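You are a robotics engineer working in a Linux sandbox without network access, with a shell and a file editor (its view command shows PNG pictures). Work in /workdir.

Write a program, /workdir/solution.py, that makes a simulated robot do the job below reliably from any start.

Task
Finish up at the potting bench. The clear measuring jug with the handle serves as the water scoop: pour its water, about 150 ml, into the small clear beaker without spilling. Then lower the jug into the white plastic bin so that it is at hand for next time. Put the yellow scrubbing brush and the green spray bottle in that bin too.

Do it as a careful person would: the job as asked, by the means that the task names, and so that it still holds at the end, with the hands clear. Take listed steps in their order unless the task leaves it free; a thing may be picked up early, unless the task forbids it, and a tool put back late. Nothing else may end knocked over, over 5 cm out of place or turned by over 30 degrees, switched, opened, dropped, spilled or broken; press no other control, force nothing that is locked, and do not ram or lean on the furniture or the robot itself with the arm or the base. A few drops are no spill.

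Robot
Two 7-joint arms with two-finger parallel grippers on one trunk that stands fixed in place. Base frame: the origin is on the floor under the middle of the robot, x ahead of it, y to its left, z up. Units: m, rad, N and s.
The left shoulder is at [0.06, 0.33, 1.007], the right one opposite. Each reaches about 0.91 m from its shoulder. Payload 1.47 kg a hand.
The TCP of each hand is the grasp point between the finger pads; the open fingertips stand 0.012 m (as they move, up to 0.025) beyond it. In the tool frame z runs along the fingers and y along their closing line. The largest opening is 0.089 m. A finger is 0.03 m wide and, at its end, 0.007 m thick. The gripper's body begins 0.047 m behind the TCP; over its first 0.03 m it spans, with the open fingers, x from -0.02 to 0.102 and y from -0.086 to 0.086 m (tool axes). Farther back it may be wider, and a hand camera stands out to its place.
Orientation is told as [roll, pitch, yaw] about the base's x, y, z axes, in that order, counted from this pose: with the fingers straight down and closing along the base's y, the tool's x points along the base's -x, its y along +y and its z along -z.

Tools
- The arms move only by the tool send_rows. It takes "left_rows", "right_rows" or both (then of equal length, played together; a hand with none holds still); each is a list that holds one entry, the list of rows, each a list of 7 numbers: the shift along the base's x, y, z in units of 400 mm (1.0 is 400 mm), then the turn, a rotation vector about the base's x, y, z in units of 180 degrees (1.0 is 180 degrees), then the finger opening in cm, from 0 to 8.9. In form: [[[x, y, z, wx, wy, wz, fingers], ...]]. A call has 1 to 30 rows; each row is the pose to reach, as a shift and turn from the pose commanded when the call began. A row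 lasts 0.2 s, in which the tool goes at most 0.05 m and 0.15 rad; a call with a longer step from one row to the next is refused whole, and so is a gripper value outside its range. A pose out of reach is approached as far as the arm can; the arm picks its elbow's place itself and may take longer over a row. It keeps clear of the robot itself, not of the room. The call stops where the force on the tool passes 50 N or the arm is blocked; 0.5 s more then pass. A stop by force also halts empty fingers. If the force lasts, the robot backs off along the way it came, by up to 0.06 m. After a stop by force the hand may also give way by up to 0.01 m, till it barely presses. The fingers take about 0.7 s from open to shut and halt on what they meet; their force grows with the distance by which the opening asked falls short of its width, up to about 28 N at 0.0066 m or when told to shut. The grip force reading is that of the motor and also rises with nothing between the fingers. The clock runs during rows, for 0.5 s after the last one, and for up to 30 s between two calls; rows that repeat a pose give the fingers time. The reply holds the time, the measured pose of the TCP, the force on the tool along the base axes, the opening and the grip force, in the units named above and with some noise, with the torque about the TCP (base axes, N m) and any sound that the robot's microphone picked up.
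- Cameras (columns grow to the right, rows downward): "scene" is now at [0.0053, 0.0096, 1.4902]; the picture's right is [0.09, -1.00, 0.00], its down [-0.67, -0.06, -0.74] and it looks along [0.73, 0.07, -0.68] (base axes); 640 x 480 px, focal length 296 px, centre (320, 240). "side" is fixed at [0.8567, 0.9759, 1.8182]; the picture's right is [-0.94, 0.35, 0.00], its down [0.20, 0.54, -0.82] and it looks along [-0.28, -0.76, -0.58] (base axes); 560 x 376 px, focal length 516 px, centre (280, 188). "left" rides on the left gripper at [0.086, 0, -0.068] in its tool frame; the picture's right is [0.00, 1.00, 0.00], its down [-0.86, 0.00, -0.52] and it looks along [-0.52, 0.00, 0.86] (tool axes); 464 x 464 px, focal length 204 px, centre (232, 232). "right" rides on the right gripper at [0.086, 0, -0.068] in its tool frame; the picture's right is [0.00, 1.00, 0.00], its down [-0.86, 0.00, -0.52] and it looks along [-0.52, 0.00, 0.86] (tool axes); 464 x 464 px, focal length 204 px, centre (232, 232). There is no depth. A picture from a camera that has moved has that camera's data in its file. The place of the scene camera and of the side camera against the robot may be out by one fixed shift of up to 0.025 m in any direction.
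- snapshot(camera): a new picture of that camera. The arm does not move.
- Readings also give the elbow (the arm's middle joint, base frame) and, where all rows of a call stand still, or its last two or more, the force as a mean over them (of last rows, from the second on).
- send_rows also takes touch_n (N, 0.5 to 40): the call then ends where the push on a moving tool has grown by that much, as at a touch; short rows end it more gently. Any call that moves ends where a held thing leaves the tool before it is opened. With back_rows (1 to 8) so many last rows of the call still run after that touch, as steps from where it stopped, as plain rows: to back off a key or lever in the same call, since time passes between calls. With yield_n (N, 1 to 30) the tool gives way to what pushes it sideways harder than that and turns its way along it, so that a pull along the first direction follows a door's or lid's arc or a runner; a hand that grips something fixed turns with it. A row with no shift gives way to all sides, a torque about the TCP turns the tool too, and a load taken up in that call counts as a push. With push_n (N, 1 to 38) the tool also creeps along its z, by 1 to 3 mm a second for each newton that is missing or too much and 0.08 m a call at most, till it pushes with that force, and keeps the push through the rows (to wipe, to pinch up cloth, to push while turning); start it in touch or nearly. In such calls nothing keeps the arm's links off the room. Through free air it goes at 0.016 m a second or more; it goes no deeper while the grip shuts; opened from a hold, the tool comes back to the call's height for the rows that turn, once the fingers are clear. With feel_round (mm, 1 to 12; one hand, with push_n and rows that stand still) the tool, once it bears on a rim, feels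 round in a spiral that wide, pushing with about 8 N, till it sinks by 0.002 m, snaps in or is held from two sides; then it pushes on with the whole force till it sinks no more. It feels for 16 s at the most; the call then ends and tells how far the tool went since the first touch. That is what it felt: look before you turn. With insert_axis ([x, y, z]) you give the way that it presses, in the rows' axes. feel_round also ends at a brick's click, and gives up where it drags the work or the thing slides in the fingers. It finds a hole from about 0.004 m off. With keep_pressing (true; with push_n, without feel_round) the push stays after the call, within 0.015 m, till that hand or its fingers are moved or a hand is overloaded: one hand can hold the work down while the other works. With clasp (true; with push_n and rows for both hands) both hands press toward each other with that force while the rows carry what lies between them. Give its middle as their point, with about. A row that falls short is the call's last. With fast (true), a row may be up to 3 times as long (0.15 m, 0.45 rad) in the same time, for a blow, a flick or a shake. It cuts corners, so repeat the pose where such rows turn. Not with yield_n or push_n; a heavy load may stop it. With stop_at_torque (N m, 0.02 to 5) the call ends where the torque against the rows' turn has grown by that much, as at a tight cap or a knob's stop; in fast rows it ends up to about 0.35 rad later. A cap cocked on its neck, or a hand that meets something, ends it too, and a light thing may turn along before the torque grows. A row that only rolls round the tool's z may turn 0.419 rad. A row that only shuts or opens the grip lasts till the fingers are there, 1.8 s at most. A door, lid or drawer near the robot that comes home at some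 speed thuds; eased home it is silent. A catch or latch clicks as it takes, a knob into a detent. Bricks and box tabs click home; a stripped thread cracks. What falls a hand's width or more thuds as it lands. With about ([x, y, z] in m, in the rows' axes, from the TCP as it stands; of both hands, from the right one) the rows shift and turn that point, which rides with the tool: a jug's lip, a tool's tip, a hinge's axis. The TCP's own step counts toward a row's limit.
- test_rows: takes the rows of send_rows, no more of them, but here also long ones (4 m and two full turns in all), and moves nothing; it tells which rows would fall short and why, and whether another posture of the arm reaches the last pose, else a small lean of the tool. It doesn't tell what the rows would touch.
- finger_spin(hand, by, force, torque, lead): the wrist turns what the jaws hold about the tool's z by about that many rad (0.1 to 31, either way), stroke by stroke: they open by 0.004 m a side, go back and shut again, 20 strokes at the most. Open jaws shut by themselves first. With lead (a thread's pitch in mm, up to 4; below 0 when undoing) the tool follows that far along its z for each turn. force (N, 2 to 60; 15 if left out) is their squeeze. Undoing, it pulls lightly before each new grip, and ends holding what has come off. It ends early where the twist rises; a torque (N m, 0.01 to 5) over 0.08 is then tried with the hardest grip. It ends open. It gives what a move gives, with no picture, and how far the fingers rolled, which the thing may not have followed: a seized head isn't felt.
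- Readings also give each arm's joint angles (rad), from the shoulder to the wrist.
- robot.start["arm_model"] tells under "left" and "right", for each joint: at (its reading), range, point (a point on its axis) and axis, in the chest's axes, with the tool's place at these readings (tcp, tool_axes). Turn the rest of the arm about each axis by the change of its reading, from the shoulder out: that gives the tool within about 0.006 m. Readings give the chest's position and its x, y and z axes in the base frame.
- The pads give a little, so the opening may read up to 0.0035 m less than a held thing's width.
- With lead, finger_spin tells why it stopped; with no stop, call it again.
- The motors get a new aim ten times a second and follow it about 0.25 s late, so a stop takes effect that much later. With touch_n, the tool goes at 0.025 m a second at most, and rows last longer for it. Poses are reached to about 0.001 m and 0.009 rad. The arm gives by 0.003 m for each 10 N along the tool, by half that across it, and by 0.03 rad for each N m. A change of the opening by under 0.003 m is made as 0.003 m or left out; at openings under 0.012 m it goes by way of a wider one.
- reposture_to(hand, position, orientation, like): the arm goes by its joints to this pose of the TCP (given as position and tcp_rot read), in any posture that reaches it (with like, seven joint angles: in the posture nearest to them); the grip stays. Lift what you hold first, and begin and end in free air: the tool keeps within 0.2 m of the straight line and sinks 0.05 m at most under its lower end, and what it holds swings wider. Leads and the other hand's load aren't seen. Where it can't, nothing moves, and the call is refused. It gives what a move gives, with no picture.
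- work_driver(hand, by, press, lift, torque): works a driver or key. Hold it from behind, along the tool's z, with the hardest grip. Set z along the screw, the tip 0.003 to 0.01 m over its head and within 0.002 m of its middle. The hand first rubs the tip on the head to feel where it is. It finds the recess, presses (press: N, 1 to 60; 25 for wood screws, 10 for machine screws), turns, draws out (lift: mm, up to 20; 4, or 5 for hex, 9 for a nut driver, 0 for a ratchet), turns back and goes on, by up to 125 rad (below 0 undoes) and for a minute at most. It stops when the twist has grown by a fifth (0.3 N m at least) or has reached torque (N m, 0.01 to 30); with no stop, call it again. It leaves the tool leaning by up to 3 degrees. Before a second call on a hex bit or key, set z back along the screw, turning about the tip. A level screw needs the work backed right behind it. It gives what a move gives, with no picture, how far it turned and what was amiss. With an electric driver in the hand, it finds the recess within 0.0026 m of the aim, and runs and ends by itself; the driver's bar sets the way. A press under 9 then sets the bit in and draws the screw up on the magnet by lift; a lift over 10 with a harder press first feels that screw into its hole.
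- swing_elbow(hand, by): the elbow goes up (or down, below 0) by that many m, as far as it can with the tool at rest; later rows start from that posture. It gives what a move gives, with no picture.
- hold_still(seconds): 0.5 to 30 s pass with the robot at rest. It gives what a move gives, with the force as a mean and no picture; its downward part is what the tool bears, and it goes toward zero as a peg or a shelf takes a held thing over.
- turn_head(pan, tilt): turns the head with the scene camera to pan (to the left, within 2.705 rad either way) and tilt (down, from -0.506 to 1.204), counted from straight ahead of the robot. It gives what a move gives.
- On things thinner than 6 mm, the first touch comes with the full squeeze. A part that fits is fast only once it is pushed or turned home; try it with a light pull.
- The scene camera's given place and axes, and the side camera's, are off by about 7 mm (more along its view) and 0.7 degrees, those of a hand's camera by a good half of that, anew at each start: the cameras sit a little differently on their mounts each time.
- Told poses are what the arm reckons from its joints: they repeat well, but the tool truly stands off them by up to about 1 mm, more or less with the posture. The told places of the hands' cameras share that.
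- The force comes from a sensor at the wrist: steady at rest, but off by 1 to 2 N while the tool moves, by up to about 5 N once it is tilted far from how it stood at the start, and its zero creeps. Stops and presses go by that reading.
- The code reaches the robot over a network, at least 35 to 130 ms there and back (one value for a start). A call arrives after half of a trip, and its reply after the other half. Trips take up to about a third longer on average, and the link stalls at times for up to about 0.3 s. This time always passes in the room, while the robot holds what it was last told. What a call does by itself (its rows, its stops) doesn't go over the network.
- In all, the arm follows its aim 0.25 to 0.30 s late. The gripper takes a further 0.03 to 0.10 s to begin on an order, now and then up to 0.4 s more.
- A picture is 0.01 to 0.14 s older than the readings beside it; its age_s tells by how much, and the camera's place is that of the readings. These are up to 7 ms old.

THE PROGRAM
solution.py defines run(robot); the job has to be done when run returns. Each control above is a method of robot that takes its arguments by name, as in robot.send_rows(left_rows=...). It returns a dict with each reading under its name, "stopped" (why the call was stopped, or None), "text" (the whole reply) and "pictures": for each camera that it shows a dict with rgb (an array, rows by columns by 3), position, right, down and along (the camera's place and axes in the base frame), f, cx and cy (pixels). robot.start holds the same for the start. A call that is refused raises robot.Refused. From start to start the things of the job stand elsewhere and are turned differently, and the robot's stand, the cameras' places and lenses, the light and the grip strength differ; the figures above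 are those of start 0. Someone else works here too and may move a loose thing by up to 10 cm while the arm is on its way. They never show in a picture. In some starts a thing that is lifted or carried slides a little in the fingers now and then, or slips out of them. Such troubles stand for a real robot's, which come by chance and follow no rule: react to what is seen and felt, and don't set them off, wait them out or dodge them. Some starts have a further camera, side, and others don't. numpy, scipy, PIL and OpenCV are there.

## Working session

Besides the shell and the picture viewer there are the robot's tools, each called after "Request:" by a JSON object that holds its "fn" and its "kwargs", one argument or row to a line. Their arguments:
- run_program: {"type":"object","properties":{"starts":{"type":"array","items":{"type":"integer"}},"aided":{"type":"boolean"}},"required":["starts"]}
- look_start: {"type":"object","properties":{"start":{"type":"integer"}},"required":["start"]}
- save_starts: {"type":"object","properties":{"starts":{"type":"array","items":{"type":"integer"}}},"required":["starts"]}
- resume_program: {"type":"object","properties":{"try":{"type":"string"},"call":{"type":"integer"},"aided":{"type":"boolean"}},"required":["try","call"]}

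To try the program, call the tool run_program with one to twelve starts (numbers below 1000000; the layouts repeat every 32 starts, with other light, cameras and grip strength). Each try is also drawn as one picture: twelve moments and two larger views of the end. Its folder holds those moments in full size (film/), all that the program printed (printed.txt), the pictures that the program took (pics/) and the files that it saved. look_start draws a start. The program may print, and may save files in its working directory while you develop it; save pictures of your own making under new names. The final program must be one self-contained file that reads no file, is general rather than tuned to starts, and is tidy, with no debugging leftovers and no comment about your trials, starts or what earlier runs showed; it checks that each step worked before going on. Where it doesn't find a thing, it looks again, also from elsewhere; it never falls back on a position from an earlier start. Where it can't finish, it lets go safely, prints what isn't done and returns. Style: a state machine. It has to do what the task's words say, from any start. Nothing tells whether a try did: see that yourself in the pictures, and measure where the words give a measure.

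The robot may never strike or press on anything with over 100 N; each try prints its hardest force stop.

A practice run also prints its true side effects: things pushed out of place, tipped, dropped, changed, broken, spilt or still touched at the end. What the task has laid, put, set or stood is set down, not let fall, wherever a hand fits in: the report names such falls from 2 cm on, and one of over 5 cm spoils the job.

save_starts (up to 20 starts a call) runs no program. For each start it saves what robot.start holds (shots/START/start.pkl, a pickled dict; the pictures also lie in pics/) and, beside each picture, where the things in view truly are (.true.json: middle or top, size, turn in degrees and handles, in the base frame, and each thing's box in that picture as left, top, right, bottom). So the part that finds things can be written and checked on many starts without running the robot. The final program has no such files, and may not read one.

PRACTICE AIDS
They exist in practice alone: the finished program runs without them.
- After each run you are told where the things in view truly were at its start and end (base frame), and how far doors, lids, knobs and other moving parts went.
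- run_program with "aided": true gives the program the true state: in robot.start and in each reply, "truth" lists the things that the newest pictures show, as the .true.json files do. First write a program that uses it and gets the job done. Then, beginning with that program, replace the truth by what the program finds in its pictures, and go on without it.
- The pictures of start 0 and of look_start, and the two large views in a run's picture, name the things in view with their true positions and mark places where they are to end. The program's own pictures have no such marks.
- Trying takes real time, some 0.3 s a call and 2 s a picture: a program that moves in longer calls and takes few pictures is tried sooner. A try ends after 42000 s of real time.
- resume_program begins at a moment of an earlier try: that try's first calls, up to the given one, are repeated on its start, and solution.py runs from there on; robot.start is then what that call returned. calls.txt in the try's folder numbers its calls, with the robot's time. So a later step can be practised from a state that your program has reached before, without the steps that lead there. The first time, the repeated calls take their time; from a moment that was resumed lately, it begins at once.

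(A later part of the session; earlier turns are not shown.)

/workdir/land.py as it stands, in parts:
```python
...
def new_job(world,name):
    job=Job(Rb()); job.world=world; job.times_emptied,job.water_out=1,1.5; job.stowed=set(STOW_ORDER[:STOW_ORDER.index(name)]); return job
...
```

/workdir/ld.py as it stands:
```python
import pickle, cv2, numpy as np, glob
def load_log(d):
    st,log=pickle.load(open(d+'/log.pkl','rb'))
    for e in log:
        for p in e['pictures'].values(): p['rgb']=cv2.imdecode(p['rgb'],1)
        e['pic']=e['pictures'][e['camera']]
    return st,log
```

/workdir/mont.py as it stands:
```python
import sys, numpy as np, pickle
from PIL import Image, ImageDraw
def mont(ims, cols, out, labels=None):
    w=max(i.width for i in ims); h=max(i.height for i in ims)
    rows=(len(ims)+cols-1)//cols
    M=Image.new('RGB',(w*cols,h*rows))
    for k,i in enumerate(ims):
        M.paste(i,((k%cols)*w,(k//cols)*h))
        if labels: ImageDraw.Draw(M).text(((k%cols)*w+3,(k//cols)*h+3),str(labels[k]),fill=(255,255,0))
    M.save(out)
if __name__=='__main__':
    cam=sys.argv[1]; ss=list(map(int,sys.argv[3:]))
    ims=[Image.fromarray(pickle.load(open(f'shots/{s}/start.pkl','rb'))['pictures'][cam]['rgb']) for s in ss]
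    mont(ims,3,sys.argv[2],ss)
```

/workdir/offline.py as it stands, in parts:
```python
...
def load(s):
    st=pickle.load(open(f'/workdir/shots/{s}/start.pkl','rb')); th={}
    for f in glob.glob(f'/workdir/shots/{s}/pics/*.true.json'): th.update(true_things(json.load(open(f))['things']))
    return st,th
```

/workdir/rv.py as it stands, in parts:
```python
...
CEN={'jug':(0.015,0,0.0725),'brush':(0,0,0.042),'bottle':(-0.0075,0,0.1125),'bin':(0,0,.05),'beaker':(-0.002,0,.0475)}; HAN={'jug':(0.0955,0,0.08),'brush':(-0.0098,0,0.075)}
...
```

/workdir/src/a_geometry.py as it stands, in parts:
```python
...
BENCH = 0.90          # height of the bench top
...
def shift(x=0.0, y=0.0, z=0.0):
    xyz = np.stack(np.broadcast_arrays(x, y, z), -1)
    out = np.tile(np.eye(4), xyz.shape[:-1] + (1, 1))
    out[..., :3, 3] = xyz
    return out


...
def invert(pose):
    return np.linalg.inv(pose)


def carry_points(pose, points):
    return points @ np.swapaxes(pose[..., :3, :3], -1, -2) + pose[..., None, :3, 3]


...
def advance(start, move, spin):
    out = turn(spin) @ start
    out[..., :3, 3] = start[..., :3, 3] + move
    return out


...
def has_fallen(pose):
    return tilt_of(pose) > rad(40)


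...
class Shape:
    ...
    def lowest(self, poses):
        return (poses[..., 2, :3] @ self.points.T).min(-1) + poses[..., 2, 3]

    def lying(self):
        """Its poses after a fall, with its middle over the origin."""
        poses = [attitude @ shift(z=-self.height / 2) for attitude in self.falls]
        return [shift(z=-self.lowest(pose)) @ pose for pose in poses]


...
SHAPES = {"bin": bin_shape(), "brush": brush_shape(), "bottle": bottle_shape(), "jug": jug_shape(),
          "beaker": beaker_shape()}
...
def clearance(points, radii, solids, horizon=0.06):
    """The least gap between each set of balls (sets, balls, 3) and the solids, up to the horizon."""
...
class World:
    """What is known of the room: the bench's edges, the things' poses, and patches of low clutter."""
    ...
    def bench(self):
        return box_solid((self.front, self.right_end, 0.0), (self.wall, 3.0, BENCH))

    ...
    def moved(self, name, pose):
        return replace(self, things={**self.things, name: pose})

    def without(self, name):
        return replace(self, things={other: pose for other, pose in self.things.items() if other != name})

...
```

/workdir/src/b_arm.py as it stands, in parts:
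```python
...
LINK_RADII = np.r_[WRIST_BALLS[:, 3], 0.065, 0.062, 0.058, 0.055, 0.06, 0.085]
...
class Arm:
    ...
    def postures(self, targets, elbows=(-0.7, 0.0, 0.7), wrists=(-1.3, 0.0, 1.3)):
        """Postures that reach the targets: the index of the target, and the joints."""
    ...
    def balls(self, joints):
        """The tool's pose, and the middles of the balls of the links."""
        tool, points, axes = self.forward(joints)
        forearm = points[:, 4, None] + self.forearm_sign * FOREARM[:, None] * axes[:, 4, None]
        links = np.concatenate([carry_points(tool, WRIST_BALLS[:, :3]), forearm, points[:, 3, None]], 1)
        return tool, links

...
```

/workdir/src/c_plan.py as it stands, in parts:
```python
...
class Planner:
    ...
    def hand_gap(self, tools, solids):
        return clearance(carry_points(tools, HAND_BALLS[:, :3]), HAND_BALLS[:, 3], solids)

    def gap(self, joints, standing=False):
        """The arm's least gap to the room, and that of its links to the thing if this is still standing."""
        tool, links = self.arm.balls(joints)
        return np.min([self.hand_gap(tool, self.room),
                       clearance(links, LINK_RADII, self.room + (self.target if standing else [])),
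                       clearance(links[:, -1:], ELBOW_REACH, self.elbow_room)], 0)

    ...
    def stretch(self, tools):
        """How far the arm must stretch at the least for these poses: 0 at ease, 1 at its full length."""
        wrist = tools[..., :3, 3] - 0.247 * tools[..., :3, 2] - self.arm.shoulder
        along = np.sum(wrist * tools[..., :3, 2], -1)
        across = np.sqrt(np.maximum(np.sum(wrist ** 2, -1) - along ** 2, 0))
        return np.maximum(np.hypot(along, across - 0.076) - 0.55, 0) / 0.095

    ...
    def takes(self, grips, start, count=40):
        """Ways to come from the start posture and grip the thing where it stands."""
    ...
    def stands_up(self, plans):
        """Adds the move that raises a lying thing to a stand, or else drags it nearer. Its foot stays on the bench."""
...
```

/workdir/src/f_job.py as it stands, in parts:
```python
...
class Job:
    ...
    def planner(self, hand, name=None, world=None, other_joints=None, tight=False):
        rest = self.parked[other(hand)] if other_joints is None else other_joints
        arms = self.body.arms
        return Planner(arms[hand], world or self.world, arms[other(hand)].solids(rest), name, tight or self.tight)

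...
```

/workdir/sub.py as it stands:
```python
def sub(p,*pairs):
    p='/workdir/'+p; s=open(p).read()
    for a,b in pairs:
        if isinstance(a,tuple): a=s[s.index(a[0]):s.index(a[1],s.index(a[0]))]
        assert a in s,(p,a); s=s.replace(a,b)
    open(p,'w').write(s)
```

Request:
{"fn": "run_program", "kwargs": {
  "starts": [0,12,14,27,9,19],
  "aided": true
}}

```text
start 0: the program ran to its end; ended at 227 s after 127 calls; force stops 0; side effects: none; picture: runs/043_start0/film.png
truly, at the start (base frame, m): measuring jug middle [0.424, 0.272, 0.972], turned -126.0 degrees; lab beaker middle [0.462, -0.09, 0.947], turned 174.0 degrees; linen basket middle [0.769, -0.006, 0.95], turned 2.0 degrees; bench brush middle [0.671, -0.313, 0.942], turned 8.0 degrees; plant mister middle [0.664, 0.326, 1.012], turned -90.0 degrees; plant mister trigger middle [0.664, 0.357, 1.08], turned to -0.0 degrees (shut 0.0, open 20.0)
truly, at the end (base frame, m): measuring jug middle [0.424, 0.272, 0.972], turned -126.0 degrees; lab beaker middle [0.462, -0.09, 0.947], turned 174.0 degrees; linen basket middle [0.769, -0.006, 0.95], turned 1.0 degrees; bench brush middle [0.671, -0.313, 0.942], turned 8.0 degrees; plant mister middle [0.713, 0.103, 1.016], turned -179.0 degrees
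truly, parts that move: plant mister trigger turns from 0 (shut) to 20 (open) degrees: -0 at the start, -0 to -0 on the way, -0 at the end
errand left [] tight False [[0.661, 0.32, 0.9], [0.661, 0.32, 1.057]] 11.5
Trouble in take: pushed over for practice.
errand left [4] tight False [[0.71, 0.39, 0.94], [0.843, 0.309, 0.921]] 59.0
errand left [2] tight False [[0.55, 0.383, 0.948], [0.685, 0.309, 0.921]] 105.2
errand left [] tight False [[0.632, 0.386, 0.904], [0.632, 0.386, 1.061]] 159.1
Not done: the water is not poured into the beaker (skipped for practice).
Not done: the jug is not in the bin (skipped for practice).
Not done: the brush is not in the bin (skipped for practice).

start 12: the program ran to its end; ended at 120 s after 62 calls; force stops 0; side effects: none; picture: runs/043_start12/film.png
truly, at the start (base frame, m): measuring jug middle [0.449, 0.365, 0.972], turned -116.0 degrees; lab beaker middle [0.407, -0.083, 0.947], turned 23.0 degrees; linen basket middle [0.722, -0.293, 0.95], turned 64.0 degrees; bench brush middle [0.391, -0.26, 0.942], turned -106.0 degrees; plant mister middle [0.654, 0.239, 1.012], turned -70.0 degrees; plant mister trigger middle [0.644, 0.268, 1.08], turned to -0.0 degrees (shut 0.0, open 20.0)
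truly, at the end (base frame, m): measuring jug middle [0.449, 0.365, 0.972], turned -116.0 degrees; lab beaker middle [0.407, -0.083, 0.947], turned 23.0 degrees; linen basket middle [0.722, -0.293, 0.95], turned 64.0 degrees; bench brush middle [0.391, -0.26, 0.942], turned -106.0 degrees; plant mister middle [0.594, 0.225, 0.922], turned -85.0 degrees
truly, parts that move: plant mister trigger turns from 0 (shut) to 20 (open) degrees: -0 at the start, -0 to -0 on the way, -0 at the end
errand left [] tight False [[0.654, 0.235, 0.9], [0.654, 0.235, 1.057]] 11.8
Trouble in take: pushed over for practice.
errand left [4] tight True [[0.723, 0.292, 0.931], [0.878, 0.305, 0.914]] 64.1
Not done: the water is not poured into the beaker (skipped for practice).
Not done: the jug is not in the bin (skipped for practice).
Not done: the brush is not in the bin (skipped for practice).
Not done: the spray bottle is not in the bin (no hand could take it there).

start 14: the program ran to its end; ended at 54 s after 29 calls; force stops 0; side effects: none; picture: runs/043_start14/film.png
truly, at the start (base frame, m): measuring jug middle [0.473, 0.249, 0.972], turned -148.0 degrees; lab beaker middle [0.42, 0.073, 0.947], turned 29.0 degrees; linen basket middle [0.716, -0.147, 0.95], turned -164.0 degrees; bench brush middle [0.394, -0.24, 0.942], turned 106.0 degrees; plant mister middle [0.68, 0.379, 1.012], turned 73.0 degrees
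truly, at the end (base frame, m): measuring jug middle [0.473, 0.249, 0.972], turned -148.0 degrees; lab beaker middle [0.42, 0.073, 0.947], turned 29.0 degrees; linen basket middle [0.716, -0.147, 0.95], turned -164.0 degrees; bench brush middle [0.394, -0.24, 0.942], turned 106.0 degrees; plant mister middle [0.813, 0.327, 0.922], turned 73.0 degrees
truly, parts that move: plant mister trigger turns from 0 (shut) to 20 (open) degrees: -0 at the start, -0 to -0 on the way, -0 at the end
errand left [] tight False [[0.686, 0.391, 0.9], [0.686, 0.391, 1.057]] 12.7
Trouble in take: pushed over for practice.
Not done: the water is not poured into the beaker (skipped for practice).
Not done: the jug is not in the bin (skipped for practice).
Not done: the brush is not in the bin (skipped for practice).
Not done: the spray bottle is not in the bin (no hand could take it there).

start 27: the program ran to its end; ended at 235 s after 133 calls; force stops 0; side effects: none; picture: runs/043_start27/film.png
truly, at the start (base frame, m): measuring jug middle [0.425, 0.182, 0.972], turned 58.0 degrees; lab beaker middle [0.414, -0.034, 0.947], turned 151.0 degrees; linen basket middle [0.748, -0.229, 0.95], turned -14.0 degrees; bench brush middle [0.453, -0.215, 0.942], turned -12.0 degrees; plant mister middle [0.588, 0.271, 1.012], turned -115.0 degrees; plant mister trigger middle [0.6, 0.299, 1.08], turned to -0.0 degrees (shut 0.0, open 20.0)
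truly, at the end (base frame, m): measuring jug middle [0.425, 0.182, 0.972], turned 58.0 degrees; lab beaker middle [0.414, -0.034, 0.947], turned 151.0 degrees; linen basket middle [0.748, -0.229, 0.95], turned -14.0 degrees; bench brush middle [0.453, -0.215, 0.942], turned -12.0 degrees; plant mister middle [0.722, -0.103, 1.016], turned 167.0 degrees
truly, parts that move: plant mister trigger turns from 0 (shut) to 20 (open) degrees: -0 at the start, -0 to -0 on the way, -0 at the end
errand left [] tight False [[0.581, 0.261, 0.9], [0.581, 0.261, 1.057]] 11.9
Trouble in take: pushed over for practice.
errand left [3] tight False [[0.679, 0.281, 0.936], [0.802, 0.185, 0.921]] 55.8
errand left [2] tight False [[0.524, 0.36, 0.939], [0.647, 0.265, 0.92]] 104.7
errand left [] tight False [[0.593, 0.357, 0.904], [0.593, 0.357, 1.061]] 165.3
Not done: the water is not poured into the beaker (skipped for practice).
Not done: the jug is not in the bin (skipped for practice).
Not done: the brush is not in the bin (skipped for practice).

start 9: the program ran to its end; ended at 239 s after 128 calls; force stops 0; side effects: none; picture: runs/043_start9/film.png
truly, at the start (base frame, m): measuring jug middle [0.421, 0.25, 0.972], turned 87.0 degrees; lab beaker middle [0.38, -0.079, 0.947], turned 119.0 degrees; linen basket middle [0.664, -0.195, 0.95], turned -93.0 degrees; bench brush middle [0.563, -0.421, 0.942], turned 174.0 degrees; plant mister middle [0.636, 0.216, 1.012], turned 116.0 degrees; plant mister trigger middle [0.649, 0.189, 1.08], turned to -0.0 degrees (shut 0.0, open 20.0)
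truly, at the end (base frame, m): measuring jug middle [0.421, 0.25, 0.972], turned 87.0 degrees; lab beaker middle [0.38, -0.079, 0.947], turned 119.0 degrees; linen basket middle [0.664, -0.195, 0.95], turned -93.0 degrees; bench brush middle [0.563, -0.421, 0.942], turned 174.0 degrees; plant mister middle [0.689, -0.218, 1.016], turned 57.0 degrees; plant mister trigger middle [0.672, -0.244, 1.084], turned to -0.0 degrees (shut 0.0, open 20.0)
truly, parts that move: plant mister trigger turns from 0 (shut) to 20 (open) degrees: -0 at the start, -0 to -0 on the way, -0 at the end
errand left [] tight False [[0.629, 0.228, 0.9], [0.629, 0.228, 1.057]] 10.8
Trouble in take: pushed over for practice.
errand left [9] tight False [[0.69, 0.199, 0.935], [0.802, 0.308, 0.92]] 57.6
errand left [5] tight False [[0.533, 0.202, 0.934], [0.645, 0.311, 0.919]] 104.8
errand right [] tight False [[0.603, 0.125, 0.904], [0.603, 0.125, 1.061]] 164.6
Not done: the water is not poured into the beaker (skipped for practice).
Not done: the jug is not in the bin (skipped for practice).
Not done: the brush is not in the bin (skipped for practice).

start 19: the program ran to its end; ended at 57 s after 29 calls; force stops 0; side effects: none; picture: runs/043_start19/film.png
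truly, at the start (base frame, m): measuring jug middle [0.449, 0.356, 0.972], turned -87.0 degrees; lab beaker middle [0.48, 0.165, 0.947], turned 56.0 degrees; linen basket middle [0.713, 0.064, 0.95], turned 175.0 degrees; bench brush middle [0.448, -0.376, 0.942], turned -32.0 degrees; plant mister middle [0.694, 0.384, 1.012], turned -44.0 degrees
truly, at the end (base frame, m): measuring jug middle [0.449, 0.356, 0.972], turned -87.0 degrees; lab beaker middle [0.48, 0.165, 0.947], turned 56.0 degrees; linen basket middle [0.713, 0.064, 0.95], turned 175.0 degrees; bench brush middle [0.448, -0.376, 0.942], turned -32.0 degrees; plant mister middle [0.817, 0.533, 0.922], turned -60.0 degrees
truly, parts that move: plant mister trigger turns from 0 (shut) to 20 (open) degrees: -0 at the start, -0 to -0 on the way, -0 at the end
errand left [] tight False [[0.701, 0.382, 0.9], [0.701, 0.382, 1.057]] 11.1
Trouble in take: pushed over for practice.
Not done: the water is not poured into the beaker (skipped for practice).
Not done: the jug is not in the bin (skipped for practice).
Not done: the brush is not in the bin (skipped for practice).
Not done: the spray bottle is not in the bin (no hand could take it there).
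```

```bash
cd /workdir; export OMP_NUM_THREADS=1; cat > land6.py <<'EOF'
from land import *
for r in sys.argv[1:]:
    calls=pickle.load(open(f'runs/{r}/calls.pkl','rb')); fits=pickle.load(open(f'runs/{r}/fits.pkl','rb'))
    w=World(**calls[-1]['world']); f=[f for f in fits if f['name']=='bottle'][-1]; w=w.moved('bottle',f['pose'])
    pose=w.things['bottle']; print(r,'wall',w.wall,f['kind'],f['q'],pose[:3,3],pose[:3,2],carry_points(pose,np.array([CEN['bottle'],(0,0,0.157)])))
    for ww in (w,w.without('jug')):
      job=new_job(ww,'bottle'); job.tight=True; p=job.planner('left','bottle')
      for k,g in enumerate(job.grips['raise']):
        T=pose@g.tool
        if T[2,2]>0: continue
        idx,q=p.arm.postures(T[None]); t=p.takes([g],job.lookout['left'],8)
        links=p.arm.balls(q)[1] if len(q) else None
        print(' ',k,T[:3,3],'stretch',p.stretch(T).round(2),'postures',len(q),'gap',p.gap(q,True).max() if len(q) else None,'hand',p.hand_gap(T[None],p.room),'takes',len(t),'ups',len(p.stands_up(t)),
              len(q) and np.array([clearance(links[:1,i:i+1],LINK_RADII[i],p.room)[0] for i in range(5)]))
EOF
python land6.py 043_start12 043_start14 043_start19
```

```text
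043_start12 wall 0.9420000000000002 anywhere 0.6966615605002626 [0.486 0.21  0.933] [ 0.988  0.095 -0.124] [[0.596 0.228 0.918]
 [0.641 0.225 0.914]]
  0 [0.643 0.227 0.925] stretch 0.16 postures 6 gap -0.0017544208 hand [-0.002] takes 0 ups 0 [0.059 0.06  0.06  0.06  0.06 ]
  1 [0.646 0.227 0.927] stretch 0.83 postures 5 gap -0.0010455428 hand [-0.001] takes 0 ups 0 [0.037 0.06  0.06  0.06  0.06 ]
  2 [0.64  0.226 0.926] stretch 0.0 postures 5 gap -0.00054945325 hand [-0.001] takes 0 ups 0 [0.06 0.06 0.06 0.06 0.06]
  3 [0.635 0.226 0.928] stretch 0.0 postures 3 gap -0.00083937024 hand [-0.001] takes 0 ups 0 [0.06 0.06 0.06 0.06 0.06]
  4 [0.63  0.225 0.928] stretch 0.0 postures 6 gap -0.006296771 hand [-0.001] takes 0 ups 0 [0.06 0.06 0.06 0.06 0.06]
  0 [0.643 0.227 0.925] stretch 0.16 postures 6 gap -0.0017544208 hand [-0.002] takes 0 ups 0 [0.059 0.06  0.06  0.06  0.06 ]
  1 [0.646 0.227 0.927] stretch 0.83 postures 5 gap -0.0010455428 hand [-0.001] takes 0 ups 0 [0.037 0.06  0.06  0.06  0.06 ]
  2 [0.64  0.226 0.926] stretch 0.0 postures 5 gap -0.00054945325 hand [-0.001] takes 0 ups 0 [0.06 0.06 0.06 0.06 0.06]
  3 [0.635 0.226 0.928] stretch 0.0 postures 3 gap -0.00083937024 hand [-0.001] takes 0 ups 0 [0.06 0.06 0.06 0.06 0.06]
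  4 [0.63  0.225 0.928] stretch 0.0 postures 6 gap -0.0005705533 hand [-0.001] takes 0 ups 0 [0.06 0.06 0.06 0.06 0.06]
043_start14 wall 0.9420000000000002 anywhere 0.6384321059963558 [0.716 0.372 0.923] [ 0.955 -0.292 -0.047] [[0.822 0.332 0.917]
 [0.866 0.326 0.916]]
  5 [0.867 0.325 0.928] stretch 2.17 postures 0 gap None hand [0.002] takes 0 ups 0 0
  6 [0.87  0.324 0.93 ] stretch 2.84 postures 0 gap None hand [0.003] takes 0 ups 0 0
  7 [0.864 0.326 0.928] stretch 1.56 postures 0 gap None hand [0.002] takes 0 ups 0 0
  8 [0.859 0.327 0.929] stretch 0.82 postures 7 gap 0.0015138807 hand [0.002] takes 0 ups 0 [0.018 0.06  0.06  0.06  0.06 ]
  9 [0.854 0.329 0.929] stretch 0.29 postures 8 gap 0.0017626109 hand [0.002] takes 0 ups 0 [0.05 0.06 0.06 0.06 0.06]
  5 [0.867 0.325 0.928] stretch 2.17 postures 0 gap None hand [0.002] takes 0 ups 0 0
  6 [0.87  0.324 0.93 ] stretch 2.84 postures 0 gap None hand [0.003] takes 0 ups 0 0
  7 [0.864 0.326 0.928] stretch 1.56 postures 0 gap None hand [0.002] takes 0 ups 0 0
  8 [0.859 0.327 0.929] stretch 0.82 postures 7 gap 0.0015138807 hand [0.002] takes 0 ups 0 [0.018 0.06  0.06  0.06  0.06 ]
  9 [0.854 0.329 0.929] stretch 0.29 postures 8 gap 0.0017626109 hand [0.002] takes 0 ups 0 [0.05 0.06 0.06 0.06 0.06]
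043_start19 wall 0.9420000000000002 anywhere 0.5720064824235839 [0.732 0.476 0.924] [ 0.86   0.504 -0.082] [[0.825 0.539 0.914]
 [0.867 0.555 0.911]]
  0 [0.867 0.556 0.923] stretch 2.59 postures 0 gap None hand [-0.003] takes 0 ups 0 0
  1 [0.871 0.558 0.925] stretch 3.27 postures 0 gap None hand [-0.002] takes 0 ups 0 0
  2 [0.865 0.555 0.924] stretch 1.98 postures 0 gap None hand [-0.002] takes 0 ups 0 0
  3 [0.861 0.552 0.925] stretch 1.22 postures 0 gap None hand [-0.002] takes 0 ups 0 0
  4 [0.856 0.549 0.925] stretch 0.67 postures 7 gap -0.012907267 hand [-0.002] takes 0 ups 0 [0.047 0.06  0.042 0.042 0.06 ]
  0 [0.867 0.556 0.923] stretch 2.59 postures 0 gap None hand [-0.003] takes 0 ups 0 0
  1 [0.871 0.558 0.925] stretch 3.27 postures 0 gap None hand [-0.002] takes 0 ups 0 0
  2 [0.865 0.555 0.924] stretch 1.98 postures 0 gap None hand [-0.002] takes 0 ups 0 0
  3 [0.861 0.552 0.925] stretch 1.22 postures 0 gap None hand [-0.002] takes 0 ups 0 0
  4 [0.856 0.549 0.925] stretch 0.67 postures 7 gap -0.002212423 hand [-0.002] takes 0 ups 0 [0.047 0.06  0.042 0.042 0.06 ]
```

View /workdir/runs/043_start12/film.png

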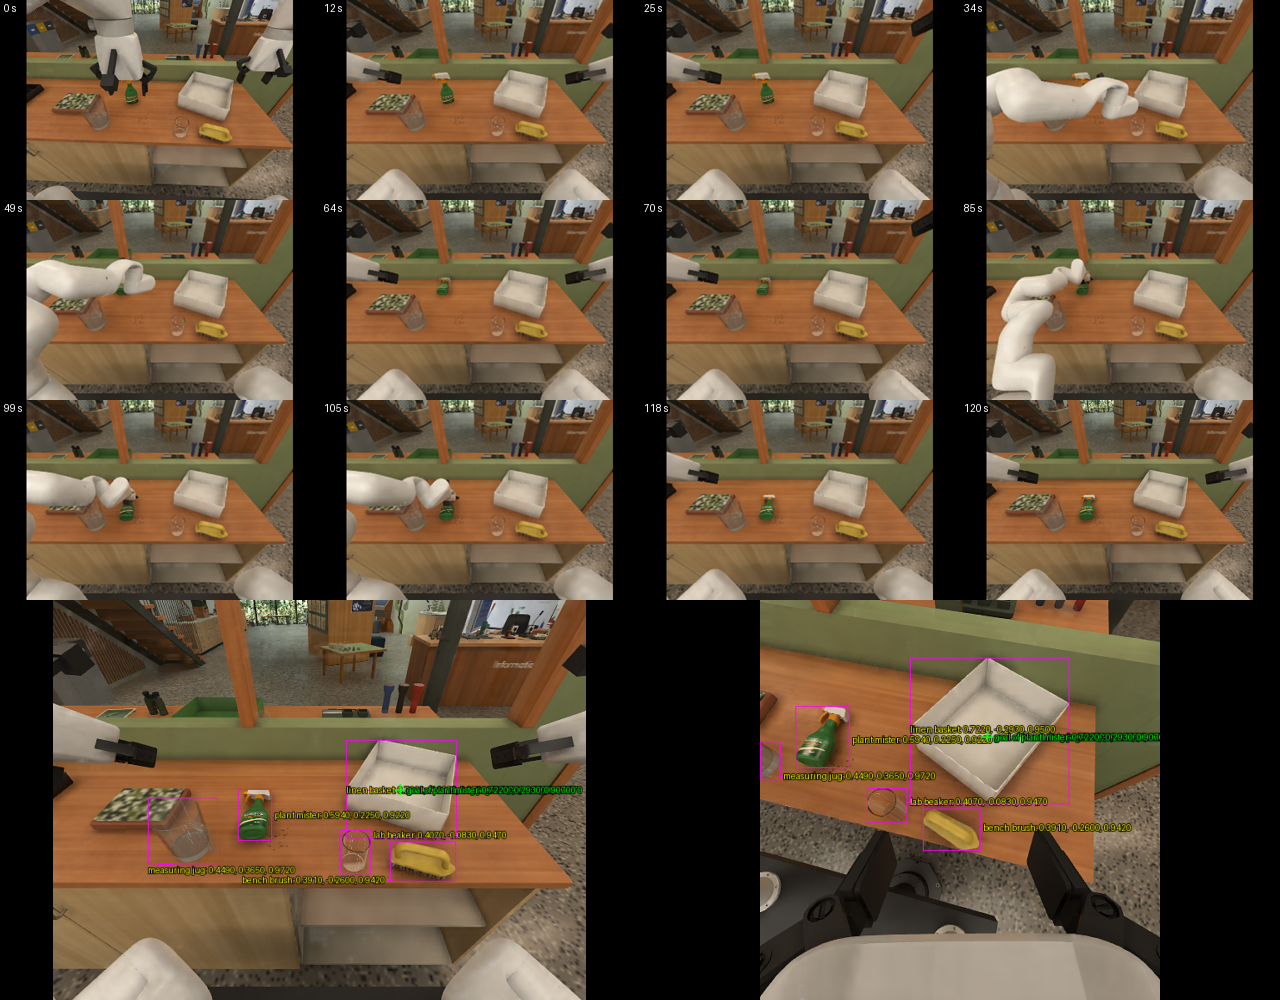

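```bash
cd /workdir; sed -n 275,450p src/d_eyes.py
```

```text
SLIDES = {"jug": (np.array([0.01, 0.0015, 0.0003, 0.015, 0.07, 0.015]), 5),
          "brush": (np.array([0.025, 0.003, 0.0003, 0.015, 0.03, 0.015]), 4),
          "bottle": (np.array([0.01, 0.0015, 0.0003, 0.015, 0.015, 0.015]), 6),
          "caught": (np.array([0.02, 0.005, 0.0015, 0.06, 0.5, 0.25]), 10)}


def search(score, spread, rounds, count):
    """The offsets from zero, of about this spread, with the highest score (cross-entropy search)."""
    dice = np.random.default_rng(0)
    best = middle = np.zeros(len(spread))
    scatter = np.diag(np.square(spread))
    for _ in range(rounds):
        tries = np.vstack([best, middle, dice.multivariate_normal(middle, scatter, count)])
        elite = tries[np.argsort(-score(tries), kind="stable")[:count // 6]]
        best, scatter = elite[0], 0.3 * scatter + 0.7 * (elite - middle).T @ (elite - middle) / len(elite)
        middle = elite.mean(0)
    return best


def mount_offset(views):
    """How far a hand's camera is off its told place, from the outline of the open, black fingertips."""
    def contrast(offsets):
        total = -2 * np.sum((offsets / 0.02) ** 2, 1)
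        for view, side in itertools.product(views, (-1, 1)):
            (tool, opening), bright = view.hand, np.exp(view.colours[..., 2])
            y, tip = opening / 2 + 0.0005, 0.0105
            outline = line([(0.015, y + 0.007, -0.004), (0.015, y + 0.007, tip), (0.015, y, tip), (-0.015, y, tip),
                            (-0.015, y, -0.012)], 0.0015)
            points = carry_points(tool, np.vstack([outline, (0.005, y + 0.003, 0.0)]) * (1, side, 1))
            pixels = view.project(points - (offsets @ view.axes.T)[:, None])
            edge, normal = pixels[:, :-1], across(pixels[:, :-1], pixels[:, -1:])
            for reach in (1.0, 3.5):
                step = sample(bright, edge + reach * normal) - sample(bright, edge - reach * normal)
                total += np.tanh(step).sum(1) * (sample(bright, pixels[:, -1]) < 0.5)
        return total
    return search(contrast, (0.003, 0.003, 0.004), 16, 200)


def motions(offsets):
    return shift(*offsets[:, :3].T) @ turn(offsets[:, 3:])


def grid(xs, ys, yaws=(0.0,)):
    x, y, yaw = combinations(xs, ys, yaws)
    return place(x, y, BENCH, yaw)


class Finder:
    """Fits one thing to a set of views."""

    def __init__(self, name, views, world, look=None):
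        self.name, self.shape, self.look, self.world = name, SHAPES[name], look or LOOKS[name], world
        self.sights = [Sight(view, world, name) for view in views]

    def score(self, poses, leeway=FINE):
        return sum(self.look.fit(sight, poses, leeway)[:, 0] for sight in self.sights)

    def sums(self, pose, count=2):
        """The evidence for the pose, and how much there could be, in so many views that show it best."""
        sums = np.array([self.look.fit(sight, pose[None], FINE)[0] for sight in self.sights])
        return sums[np.argsort(-sums[:, 0])[:count]].sum(0)

    def quality(self, pose):
        """The share of the possible evidence. One view will do if the thing is hidden in the others."""
        one, two = (evidence / max(possible, self.look.least_seen)
                    for evidence, possible in (self.sums(pose, 1), self.sums(pose)))
        return max(0.85 * one, two)

    def shows(self, pose, expected=False):
        """Whether there is enough evidence. Less will do where the thing was expected."""
        return self.quality(pose) > self.look.enough * (0.7 if expected else 1.0)

    def nudged(self, pose, offsets):
        """The pose shifted, and turned about the thing's middle, by each of the offsets (count, 6)."""
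        middle = shift(*self.shape.middle[0])
        return advance(pose @ middle, offsets[:, :3], offsets[:, 3:]) @ invert(middle)

    def settle(self, pose, distance, leeway, rounds):
        """The best pose about this far from the given one. A standing thing stays on its foot."""
        fallen, span = has_fallen(pose), np.ptp(self.shape.points[:, 0])
        spread = distance * np.array([1, 1, 0.3 * fallen, 6 * fallen, 6 * fallen, 2.5 / span])
        worth = 0.0005 * self.sums(pose)[1]

        def score(offsets):
            return self.score(self.nudged(pose, offsets), leeway) - worth * length(offsets / (spread + 1e-9))

        return self.nudged(pose, search(score, spread, rounds * (1 + fallen), self.look.tries)[None])[0]

    def near(self, pose):
        return self.settle(self.settle(pose, 0.005, MIDDLING, 5), 0.002, FINE, 6)

    def likeliest(self, poses, count):
        scores = np.concatenate([sum(self.look.rough(sight, part) for sight in self.sights)
                                 for part in np.array_split(poses, len(poses) // 2000 + 1)])
        return poses[np.argsort(-scores)[:count]]

    def among(self, low, high, attitude=np.eye(4)):
        """The best pose with this attitude, turned any way, between two corners of a patch of the bench."""
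        low = np.maximum(low, (self.world.front, self.world.right_end))
        high = np.maximum(np.minimum(high, (self.world.wall, 1.0)), low + 0.01)
        if self.look.round and tilt_of(attitude) == 0:
            spots = self.likeliest(grid(*map(np.arange, low, high, (0.006, 0.006))), 80)
            spots = spots[:, None] @ shift(*combinations(*[np.linspace(-0.003, 0.003, 5)] * 2))
            closest = self.score(spots.reshape(-1, 4, 4)).reshape(len(spots), -1).argmax(1)
            poses = (spots[range(len(spots)), closest, None] @ turn_z(rad(np.arange(0, 360, 10)))).reshape(-1, 4, 4)
        else:
            poses = grid(*map(np.arange, low, high, (0.018, 0.018)), rad(np.arange(0, 360, 20))) @ attitude
        poses = self.likeliest(poses, 200)
        poses = poses[np.argsort(-self.score(poses, MIDDLING))]
        tries = []
        while len(poses) and len(tries) < 4:
            tries.append(self.settle(poses[0], 0.005, MIDDLING, 4))
            move, spin = difference(poses[0], poses)
            poses = poses[(length(move) > (0.012 if self.look.round else 0.03)) | (length(spin) > 0.5)]
        return self.near(tries[np.argmax(self.score(np.array(tries)))])

    def around(self, pose, reach=0.13):
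        """The thing where it was, unless it clearly fits better somewhere close by. None if it doesn't show."""
        here = self.near(pose)
        middle = carry_points(pose, self.shape.middle)[0, :2]
        attitudes = self.shape.lying() if has_fallen(pose) else [np.eye(4)]
        there = self.better(here, [self.among(middle - reach, middle + reach, attitude) for attitude in attitudes])
        return there if self.shows(there, not has_moved(pose, there, 0.004, np.inf)) else None

    def anywhere(self, may_lie, unless=None):
        """The best pose on the whole bench, unless the given one is about as good. None if it doesn't show."""
        attitudes, leftmost = ([np.eye(4), *self.shape.lying()], 0.9) if may_lie else ([np.eye(4)], 0.7)
        poses = [] if unless is None else [unless]
        poses += [self.among((-1, -1), (2, leftmost), attitude) for attitude in attitudes]
        pose = self.better(poses[0], poses[1:])
        return pose if self.shows(pose) else None

    def better(self, pose, rivals):
        """The best of the rivals if it is clearly better than the pose, else the pose."""
        scores = [self.score(each[None])[0] for each in (pose, *rivals)]
        scores[0] += 0.08 * abs(scores[0])
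        return (pose, *rivals)[np.argmax(scores)]

    def as_seen(self, tool, hold):
        """The hold as the hand's camera sees it. At this short range it differs a little from the true one."""
        play = np.repeat([0.0015, 0.02], 3)
        worth = 0.01 * self.sums(tool @ invert(hold))[1]

        def score(offsets, leeway):
            strain = np.sum((offsets / play) ** 2, 1)
            return self.score(tool @ motions(offsets) @ invert(hold), leeway) - worth * strain

        rough = search(lambda offsets: score(offsets, MIDDLING), play, 6, self.look.tries)
        fine = rough + search(lambda more: score(rough + more, FINE), play / 2, 8, self.look.tries)
        return hold @ invert(motions(fine[None])[0])

    def slide(self, tool, seen, catches):
        """How the thing has moved in the tool's frame since it was seen: not at all, unless that shows clearly."""
        loose, clear_gain = SLIDES["caught" if catches else self.name]
        worth = 0.01 * self.sums(tool @ invert(seen))[1]
        down = -tool[2, :3] * (1, 0, 1) / (length(tool[2, [0, 2]]) + 1e-9)
        ways = np.array([down, np.cross(down, (0, 1, 0)), (0, 1, 0)])

        def slides(offsets):
            return motions(np.c_[offsets[:, :3] @ ways, offsets[:, 3:]])

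        def score(offsets, play=loose, leeway=FINE):
            strain = np.sum((offsets / play) ** 2, 1) + (np.minimum(offsets[:, 0], 0) / 0.002) ** 2
            strain += catches * (np.maximum(offsets[:, 4], 0) / 0.03) ** 2
            return self.score(tool @ slides(offsets) @ invert(seen), leeway) - worth * strain

        def close_in(offsets, spread, play=loose, leeway=FINE):
            return offsets + search(lambda more: score(offsets + more, play, leeway), spread * play, 8, self.look.tries)

        same = close_in(np.zeros(6), 0.45, STILL)
        firsts = same, close_in(same, 1.0, leeway=COARSE)
        others = np.array([close_in(close_in(first, 0.3, leeway=MIDDLING), 0.15) for first in firsts])
        gains = score(others) - score(same[None])
        best = slides(others)[np.argmax(gains)]
        return best if gains.max() > clear_gain * worth and self.shows(tool @ best @ invert(seen)) else np.eye(4)
```

```bash
cd /workdir; export OMP_NUM_THREADS=1; cat > /tmp/lf.py <<'EOF'
import sys; sys.path.insert(0,'/workdir')
from rv import *
P=shift(z=BENCH)@SHAPES['bottle'].lying()[0]; print('model',P[:3,3],P[2,:3],carry_points(P,np.array([CEN['bottle'],(0,0,0.157)]))[:,2])
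for r in sorted(glob.glob('runs/*/fits.pkl')):
    for f in pickle.load(open(r,'rb')):
        if f['name']=='bottle' and has_fallen(f['pose']) and f['q']>0.45 and f['kind']!='hold':
            P=f['pose']; print(r[5:-9],f['call'],f['kind'],f['views'],round(f['q'],2),P[:3,3],P[2,:3],carry_points(P,np.array([CEN['bottle'],(0,0,0.157)]))[:,2],'lowest',round(SHAPES['bottle'].lowest(P),4))
EOF
python /tmp/lf.py | tail -70
```

```text
017_start0 169 anywhere 3 0.63 [0.599 0.394 0.94 ] [-0.015 -0.993 -0.115] [0.928 0.922] lowest 0.9027
017_start16 193 anywhere 3 0.47 [0.421 0.538 0.95 ] [ 0.14  -0.968 -0.208] [0.926 0.918] lowest 0.8901
017_start16 198 around 1 0.74 [0.719 0.791 0.937] [-0.166 -0.975 -0.145] [0.922 0.914] lowest 0.8895
017_start16 208 anywhere 3 0.78 [0.487 0.232 0.938] [ 0.006 -0.994 -0.113] [0.925 0.92 ] lowest 0.9008
017_start16 213 around 1 0.82 [0.486 0.231 0.94 ] [ 0.029 -0.991 -0.127] [0.925 0.92 ] lowest 0.8991
017_start16 215 around 1 0.9 [0.488 0.23  0.939] [ 0.03  -0.993 -0.118] [0.926 0.921] lowest 0.9006
017_start16 253 anywhere 3 0.71 [0.391 0.103 0.938] [ 0.036 -0.991 -0.126] [0.923 0.918] lowest 0.8975
017_start16 260 around 3 0.71 [0.392 0.103 0.938] [ 0.067 -0.99  -0.124] [0.923 0.918] lowest 0.8975
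017_start16 265 around 1 0.85 [0.392 0.101 0.94 ] [ 0.063 -0.989 -0.134] [0.924 0.919] lowest 0.8972
017_start16 267 around 1 0.88 [0.392 0.102 0.941] [ 0.058 -0.989 -0.135] [0.926 0.92 ] lowest 0.8987
017_start16 296 anywhere 3 0.69 [0.449 0.196 0.939] [ 0.006 -0.991 -0.131] [0.924 0.918] lowest 0.8976
017_start16 303 around 3 0.64 [0.448 0.195 0.939] [ 0.012 -0.991 -0.131] [0.925 0.919] lowest 0.8981
017_start22 193 anywhere 3 0.59 [0.828 0.131 0.942] [-0.041 -0.996 -0.075] [0.933 0.93 ] lowest 0.9111
017_start25 212 anywhere 3 1.0 [0.392 0.522 0.971] [-0.408 -0.874 -0.264] [0.945 0.93 ] lowest 0.8923
017_start25 217 around 1 0.94 [0.616 0.832 0.959] [ 0.202 -0.975 -0.091] [0.947 0.945] lowest 0.9202
017_start25 227 anywhere 3 0.77 [0.607 0.411 0.934] [ 0.085 -0.99  -0.112] [0.921 0.917] lowest 0.8959
017_start25 232 around 1 0.8 [0.61  0.411 0.939] [ 0.104 -0.984 -0.145] [0.922 0.916] lowest 0.8927
017_start25 234 around 1 0.85 [0.61  0.411 0.937] [ 0.035 -0.995 -0.097] [0.926 0.922] lowest 0.9035
017_start25 255 anywhere 3 0.77 [0.587 0.029 0.937] [-0.034  0.992 -0.122] [0.924 0.918] lowest 0.8974
017_start25 260 around 1 0.86 [0.585 0.032 0.938] [-0.031  0.99  -0.139] [0.923 0.916] lowest 0.8948
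017_start25 262 around 1 0.88 [0.586 0.032 0.926] [-0.149  0.989 -0.004] [0.927 0.926] lowest 0.9003
017_start25 264 around 1 0.77 [0.589 0.028 0.928] [0.015 0.998 0.056] [0.934 0.936] lowest 0.9025
017_start25 266 around 1 0.8 [0.588 0.026 0.94 ] [ 0.104  0.992 -0.072] [0.932 0.929] lowest 0.9097
017_start25 268 around 1 0.81 [0.588 0.027 0.925] [0.104 0.99  0.097] [0.935 0.94 ] lowest 0.8998
017_start25 270 around 1 0.81 [0.589 0.026 0.921] [0.158 0.981 0.114] [0.933 0.939] lowest 0.8966
017_start25 280 around 3 0.78 [0.581 0.029 0.937] [ 0.141  0.985 -0.1  ] [0.925 0.922] lowest 0.8989
017_start26 313 anywhere 3 0.67 [ 0.935 -0.147  0.911] [ 0.314 -0.944  0.097] [0.919 0.926] lowest 0.8861
017_start27 221 anywhere 3 0.62 [0.577 0.459 0.931] [ 0.071 -0.995 -0.067] [0.923 0.921] lowest 0.9008
017_start28 263 anywhere 3 0.75 [0.624 0.081 0.937] [ 0.039 -0.992 -0.122] [0.923 0.918] lowest 0.8973
017_start29 182 anywhere 3 0.79 [0.702 0.36  0.917] [-0.111  0.985  0.128] [0.932 0.937] lowest 0.8931
018_start16 9 anywhere 3 0.64 [0.683 0.237 0.936] [-0.027 -0.993 -0.116] [0.923 0.917] lowest 0.8973
021_start25 8 anywhere 3 0.77 [0.639 0.407 0.935] [ 0.013 -0.992 -0.127] [0.921 0.915] lowest 0.8947
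021_start25 13 around 1 0.89 [0.639 0.407 0.936] [ 0.022 -0.99  -0.137] [0.92  0.914] lowest 0.8932
021_start25 15 around 1 0.85 [0.637 0.407 0.935] [ 0.003 -0.992 -0.127] [0.921 0.915] lowest 0.8948
022_start16 124 anywhere 3 0.72 [0.73  0.256 0.937] [ 0.027 -0.992 -0.126] [0.923 0.918] lowest 0.8971
043_start0 29 anywhere 3 0.76 [0.71 0.39 0.94] [ 0.014 -0.992 -0.125] [0.926 0.921] lowest 0.9004
043_start0 34 around 1 0.85 [0.718 0.392 0.948] [-0.023 -0.982 -0.187] [0.927 0.919] lowest 0.8943
043_start0 36 around 1 0.84 [0.718 0.388 0.951] [-0.041 -0.977 -0.208] [0.928 0.918] lowest 0.8921
043_start0 50 around 1 0.81 [0.56  0.389 0.957] [ 0.037 -0.972 -0.234] [0.931 0.921] lowest 0.8932
043_start0 56 around 3 0.76 [0.55  0.383 0.948] [ 0.019 -0.985 -0.172] [0.928 0.921] lowest 0.8974
043_start0 56 anywhere 3 0.76 [0.55  0.383 0.948] [ 0.019 -0.985 -0.172] [0.928 0.921] lowest 0.8974
043_start0 61 around 1 0.75 [0.558 0.389 0.948] [ 0.049 -0.979 -0.197] [0.926 0.917] lowest 0.8922
043_start0 63 around 1 0.69 [0.554 0.391 0.933] [-0.014 -0.992 -0.123] [0.919 0.914] lowest 0.8933
043_start0 65 around 1 0.72 [0.554 0.39  0.932] [-0.021 -0.992 -0.122] [0.919 0.913] lowest 0.8927
043_start12 31 anywhere 3 0.7 [0.723 0.292 0.931] [ 0.    -0.994 -0.106] [0.919 0.914] lowest 0.895
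043_start12 37 around 1 0.89 [0.73  0.287 0.938] [-0.041 -0.986 -0.16 ] [0.921 0.913] lowest 0.8901
043_start12 39 around 1 0.76 [0.729 0.285 0.942] [-0.065 -0.984 -0.164] [0.925 0.917] lowest 0.8929
043_start12 54 around 1 0.84 [0.49  0.205 0.951] [-0.038 -0.978 -0.207] [0.928 0.918] lowest 0.8922
043_start12 62 around 3 0.7 [0.486 0.21  0.933] [ 0.104 -0.987 -0.124] [0.918 0.914] lowest 0.8913
043_start12 62 anywhere 3 0.7 [0.486 0.21  0.933] [ 0.104 -0.987 -0.124] [0.918 0.914] lowest 0.8913
043_start14 29 anywhere 3 0.64 [0.716 0.372 0.923] [ 0.077  0.996 -0.047] [0.917 0.916] lowest 0.8946
043_start19 29 anywhere 3 0.57 [0.732 0.476 0.924] [ 0.06  -0.995 -0.082] [0.914 0.911] lowest 0.8924
043_start27 29 anywhere 3 0.67 [0.679 0.281 0.936] [ 0.008 -0.995 -0.097] [0.925 0.921] lowest 0.9023
043_start27 34 around 1 0.75 [0.686 0.28  0.943] [-0.018 -0.987 -0.161] [0.925 0.918] lowest 0.8948
043_start27 36 around 1 0.84 [0.687 0.275 0.949] [-0.061 -0.975 -0.215] [0.925 0.915] lowest 0.8884
043_start27 38 around 1 0.82 [0.687 0.274 0.952] [-0.076 -0.967 -0.243] [0.925 0.914] lowest 0.8846
043_start27 52 around 1 0.83 [0.528 0.358 0.941] [-0.076 -0.982 -0.174] [0.922 0.913] lowest 0.8885
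043_start27 58 around 3 0.65 [0.524 0.36  0.939] [ 0.051 -0.991 -0.124] [0.925 0.92 ] lowest 0.899
043_start27 58 anywhere 3 0.65 [0.524 0.36  0.939] [ 0.051 -0.991 -0.124] [0.925 0.92 ] lowest 0.899
043_start27 63 around 1 0.79 [0.528 0.36  0.942] [ 0.041 -0.986 -0.163] [0.924 0.917] lowest 0.8936
043_start27 65 around 1 0.71 [0.525 0.361 0.933] [ 0.037 -0.992 -0.122] [0.919 0.914] lowest 0.8933
043_start27 67 around 1 0.72 [0.526 0.361 0.932] [ 0.003 -0.993 -0.117] [0.919 0.914] lowest 0.8939
043_start9 29 anywhere 3 0.73 [0.69  0.199 0.935] [ 0.032  0.995 -0.09 ] [0.924 0.92 ] lowest 0.9016
043_start9 34 around 1 0.88 [0.698 0.201 0.951] [ 0.063  0.979 -0.195] [0.929 0.921] lowest 0.8943
043_start9 36 around 1 0.88 [0.698 0.202 0.953] [ 0.052  0.976 -0.213] [0.929 0.92 ] lowest 0.8926
043_start9 50 around 1 0.78 [0.538 0.199 0.954] [ 0.079  0.985 -0.151] [0.936 0.93 ] lowest 0.9059
043_start9 56 around 3 0.71 [0.533 0.202 0.934] [-0.007  0.995 -0.096] [0.923 0.919] lowest 0.9005
043_start9 56 anywhere 3 0.71 [0.533 0.202 0.934] [-0.007  0.995 -0.096] [0.923 0.919] lowest 0.9005
043_start9 61 around 1 0.73 [0.535 0.201 0.937] [-0.01   0.99  -0.143] [0.921 0.914] lowest 0.893
043_start9 63 around 1 0.62 [0.532 0.2   0.933] [-0.002  0.992 -0.126] [0.919 0.913] lowest 0.8932
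```

```bash
cd /workdir; export OMP_NUM_THREADS=1; python - <<'EOF'
from sub import sub
sub('src/d_eyes.py',
('''        """The pose shifted, and turned about the thing's middle, by each of the offsets (count, 6)."""
        middle = shift(*self.shape.middle[0])
        return advance(pose @ middle, offsets[:, :3], offsets[:, 3:]) @ invert(middle)
''','''        """The pose shifted and turned about the thing's middle by each offset (count, 6), but never into the bench."""
        middle = shift(*self.shape.middle[0])
        poses = advance(pose @ middle, offsets[:, :3], offsets[:, 3:]) @ invert(middle)
        return shift(z=np.maximum(BENCH - self.shape.lowest(poses), 0)) @ poses
'''))
EOF
grep -n "nudged\|\.settle(\|\.near(" src/*.py; cat ld.py; sed -n 40,80p rv.py; sed -n 470,525p src/d_eyes.py
```

```text
src/d_eyes.py:347:    def nudged(self, pose, offsets):
src/d_eyes.py:360:            return self.score(self.nudged(pose, offsets), leeway) - worth * length(offsets / (spread + 1e-9))
src/d_eyes.py:362:        return self.nudged(pose, search(score, spread, rounds * (1 + fallen), self.look.tries)[None])[0]
src/d_eyes.py:365:        return self.settle(self.settle(pose, 0.005, MIDDLING, 5), 0.002, FINE, 6)
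src/d_eyes.py:387:            tries.append(self.settle(poses[0], 0.005, MIDDLING, 4))
src/d_eyes.py:390:        return self.near(tries[np.argmax(self.score(np.array(tries)))])
src/d_eyes.py:394:        here = self.near(pose)
src/f_job.py:574:            self.note("jug", Finder("jug", views, self.world, JUG_IN_BIN).near(errand.goal))
import pickle, cv2, numpy as np, glob
def load_log(d):
    st,log=pickle.load(open(d+'/log.pkl','rb'))
    for e in log:
        for p in e['pictures'].values(): p['rgb']=cv2.imdecode(p['rgb'],1)
        e['pic']=e['pictures'][e['camera']]
    return st,log
            px=(v.project(carry_points(P,c.points))+0.5)*scale-0.5
            for p in px: cv2.circle(im,tuple(int(x) for x in np.round(np.clip(p,-3000,3000))),1,col,-1)
    return im
def crop(v,im,point,scale,size=400):
    c=((v.project(np.array([point]))[0]+0.5)*scale).astype(int)
    return Image.fromarray(im).crop((c[0]-size//2,c[1]-size//2,c[0]+size//2,c[1]+size//2))
class Run:
    def __init__(s,d):
        s.st,s.log=load_log('/workdir/runs/'+d); s.d=d
        s.at={e['call']:i for i,e in enumerate(s.log)}
        cams=[e['cams'] for e in s.log if e.get('cams')]
        if cams: s.C={c:Camera(**k) for c,k in cams[-1].items()}
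        else:
            s.C={c:Camera() for c in ('left','right','scene')}
            eyes=Eyes.__new__(Eyes); eyes.first_views=[View(s.st['pictures'][h],s.C[h],(tool_of(s.st,h),s.st[h+'_width'])) for h in HANDS]
            eyes.get_bearings([view_of(e,s.C) for e in s.log[:3]])
    def views(s,*calls): return [view_of(s.log[s.at[c]],s.C) for c in calls]
    def e(s,call): return s.log[s.at[call]]
    def world(s,call): return World(**s.e(call)['world'])
    def truth(s,*calls): return [t for c in calls for t in s.e(c)['truth'] or []]
    def groups(s):
        out=[]
        for e in s.log:
            if out and e['call']==out[-1][-1]+1 and e['camera'] not in [s.e(c)['camera'] for c in out[-1]] and s.e(out[-1][-1])['camera']!='scene' and s.e(out[-1][0])['camera']=='left': out[-1].append(e['call'])
            else: out.append([e['call']])
        return out
    def state(s,call): return [t for t in s.e(call)['tags'] if t not in('call','picture','look','g','<listcomp>','<module>','run')]
from scipy.optimize import least_squares
SIZE={'jug':(0.173,0.12,0.145),'brush':(0.163,0.063,0.084),'bottle':(0.099,0.053,0.225)}
def true_pose(n,t,guess):
    corners=np.array(CEN[n])+combinations(*[(-a/2,a/2) for a in t['size']]).T
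    def pose(x): return advance(guess,x[:3],x[3:])
    def res(x):
        P=pose(x); r=[*(carry_points(P,np.array([CEN[n]]))[0]-t['centre'])/0.0004,(np.degrees(tilt_of(P))-t.get('tilt',0))/0.4]
        if n in HAN and t.get('handles'): r+=[*(carry_points(P,np.array([HAN[n]]))[0]-t['handles'][0])/0.0004]
        if np.degrees(tilt_of(P))<50: r.append(np.degrees(wrap(yaw_of(P)-rad(t['yaw'])))/0.6)
        if 'foot_top_z' in t:
            z=carry_points(P,corners)[:,2]; r+=[(z.min()-t['foot_top_z'][0])/0.0005,(z.max()-t['foot_top_z'][1])/0.0005]
        return np.r_[r,x[3:]/0.3]
    s=least_squares(res,np.zeros(6),x_scale=[.001]*3+[.01]*3); return pose(s.x),np.abs(s.fun).max()
        seen.append(sample(evidence, view.project(bench_grid(xs, ys))))
    covered = (np.min(seen, 0) < -0.1) & (np.max(seen, 0) < 0.5)
    patches, _ = ndimage.label(ndimage.binary_opening(ndimage.binary_closing(covered), np.ones((5, 5))))
    return [box_solid((xs[x][0] - 0.025, ys[y][0] - 0.025, BENCH), (xs[x][-1] + 0.025, ys[y][-1] + 0.025, BENCH + 0.04))
            for x, y in ndimage.find_objects(patches)]


def scene_offset(view, world):
    """How far the head's camera is off its told place, from the things that the hands' cameras have found."""
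    finders = [Finder(name, [view], world) for name in world.things]
    possible = [max(finder.sums(world.things[finder.name])[1], finder.look.least_seen) for finder in finders]

    def score(offsets):
        back = shift(*-(offsets @ view.axes.T).T)
        return sum(finder.score(back @ world.things[finder.name], MIDDLING) / most
                   for finder, most in zip(finders, possible))
    return view.camera.offset + search(score, (0.012, 0.012, 0.012), 12, 48)


class Eyes:
    """The hands' cameras and the head's."""

    def __init__(self, body):
        self.body = body
        self.cameras = {name: Camera() for name in (*HANDS, "scene")}
        self.first_views = [self.view_of(hand, body.readings["pictures"][hand]) for hand in HANDS]
        self.overview = None      # the hands' first views of the whole bench

    def view_of(self, name, picture):
        hand = (self.body.tool(name), self.body.width(name)) if name in HANDS else None
        return View(picture, self.cameras[name], hand)

    def look(self, *names):
        """New pictures of these cameras, or of all."""
        return [self.view_of(name, self.body.picture(name)) for name in names or self.cameras]

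    def get_bearings(self, views):
        """Learns from a picture of each camera how it sees and sits, and returns a first map of the bench."""
        *self.overview, scene_view = views
        for view in views:
            view.camera.wood = view.wood
        for view, first_view in zip(self.overview, self.first_views):
            view.camera.offset = mount_offset([view, first_view])
        world = World(*find_bench(self.overview), {}, [])
        for name in SHAPES:
            pose = Finder(name, self.overview, world).anywhere(may_lie=False)
            if pose is not None:
                world = world.moved(name, pose)
        if world.things:
            scene_view.camera.offset = scene_offset(scene_view, world)
        return world

    def with_clutter(self, world):
        return replace(world, clutter=find_clutter(self.overview, world))
```

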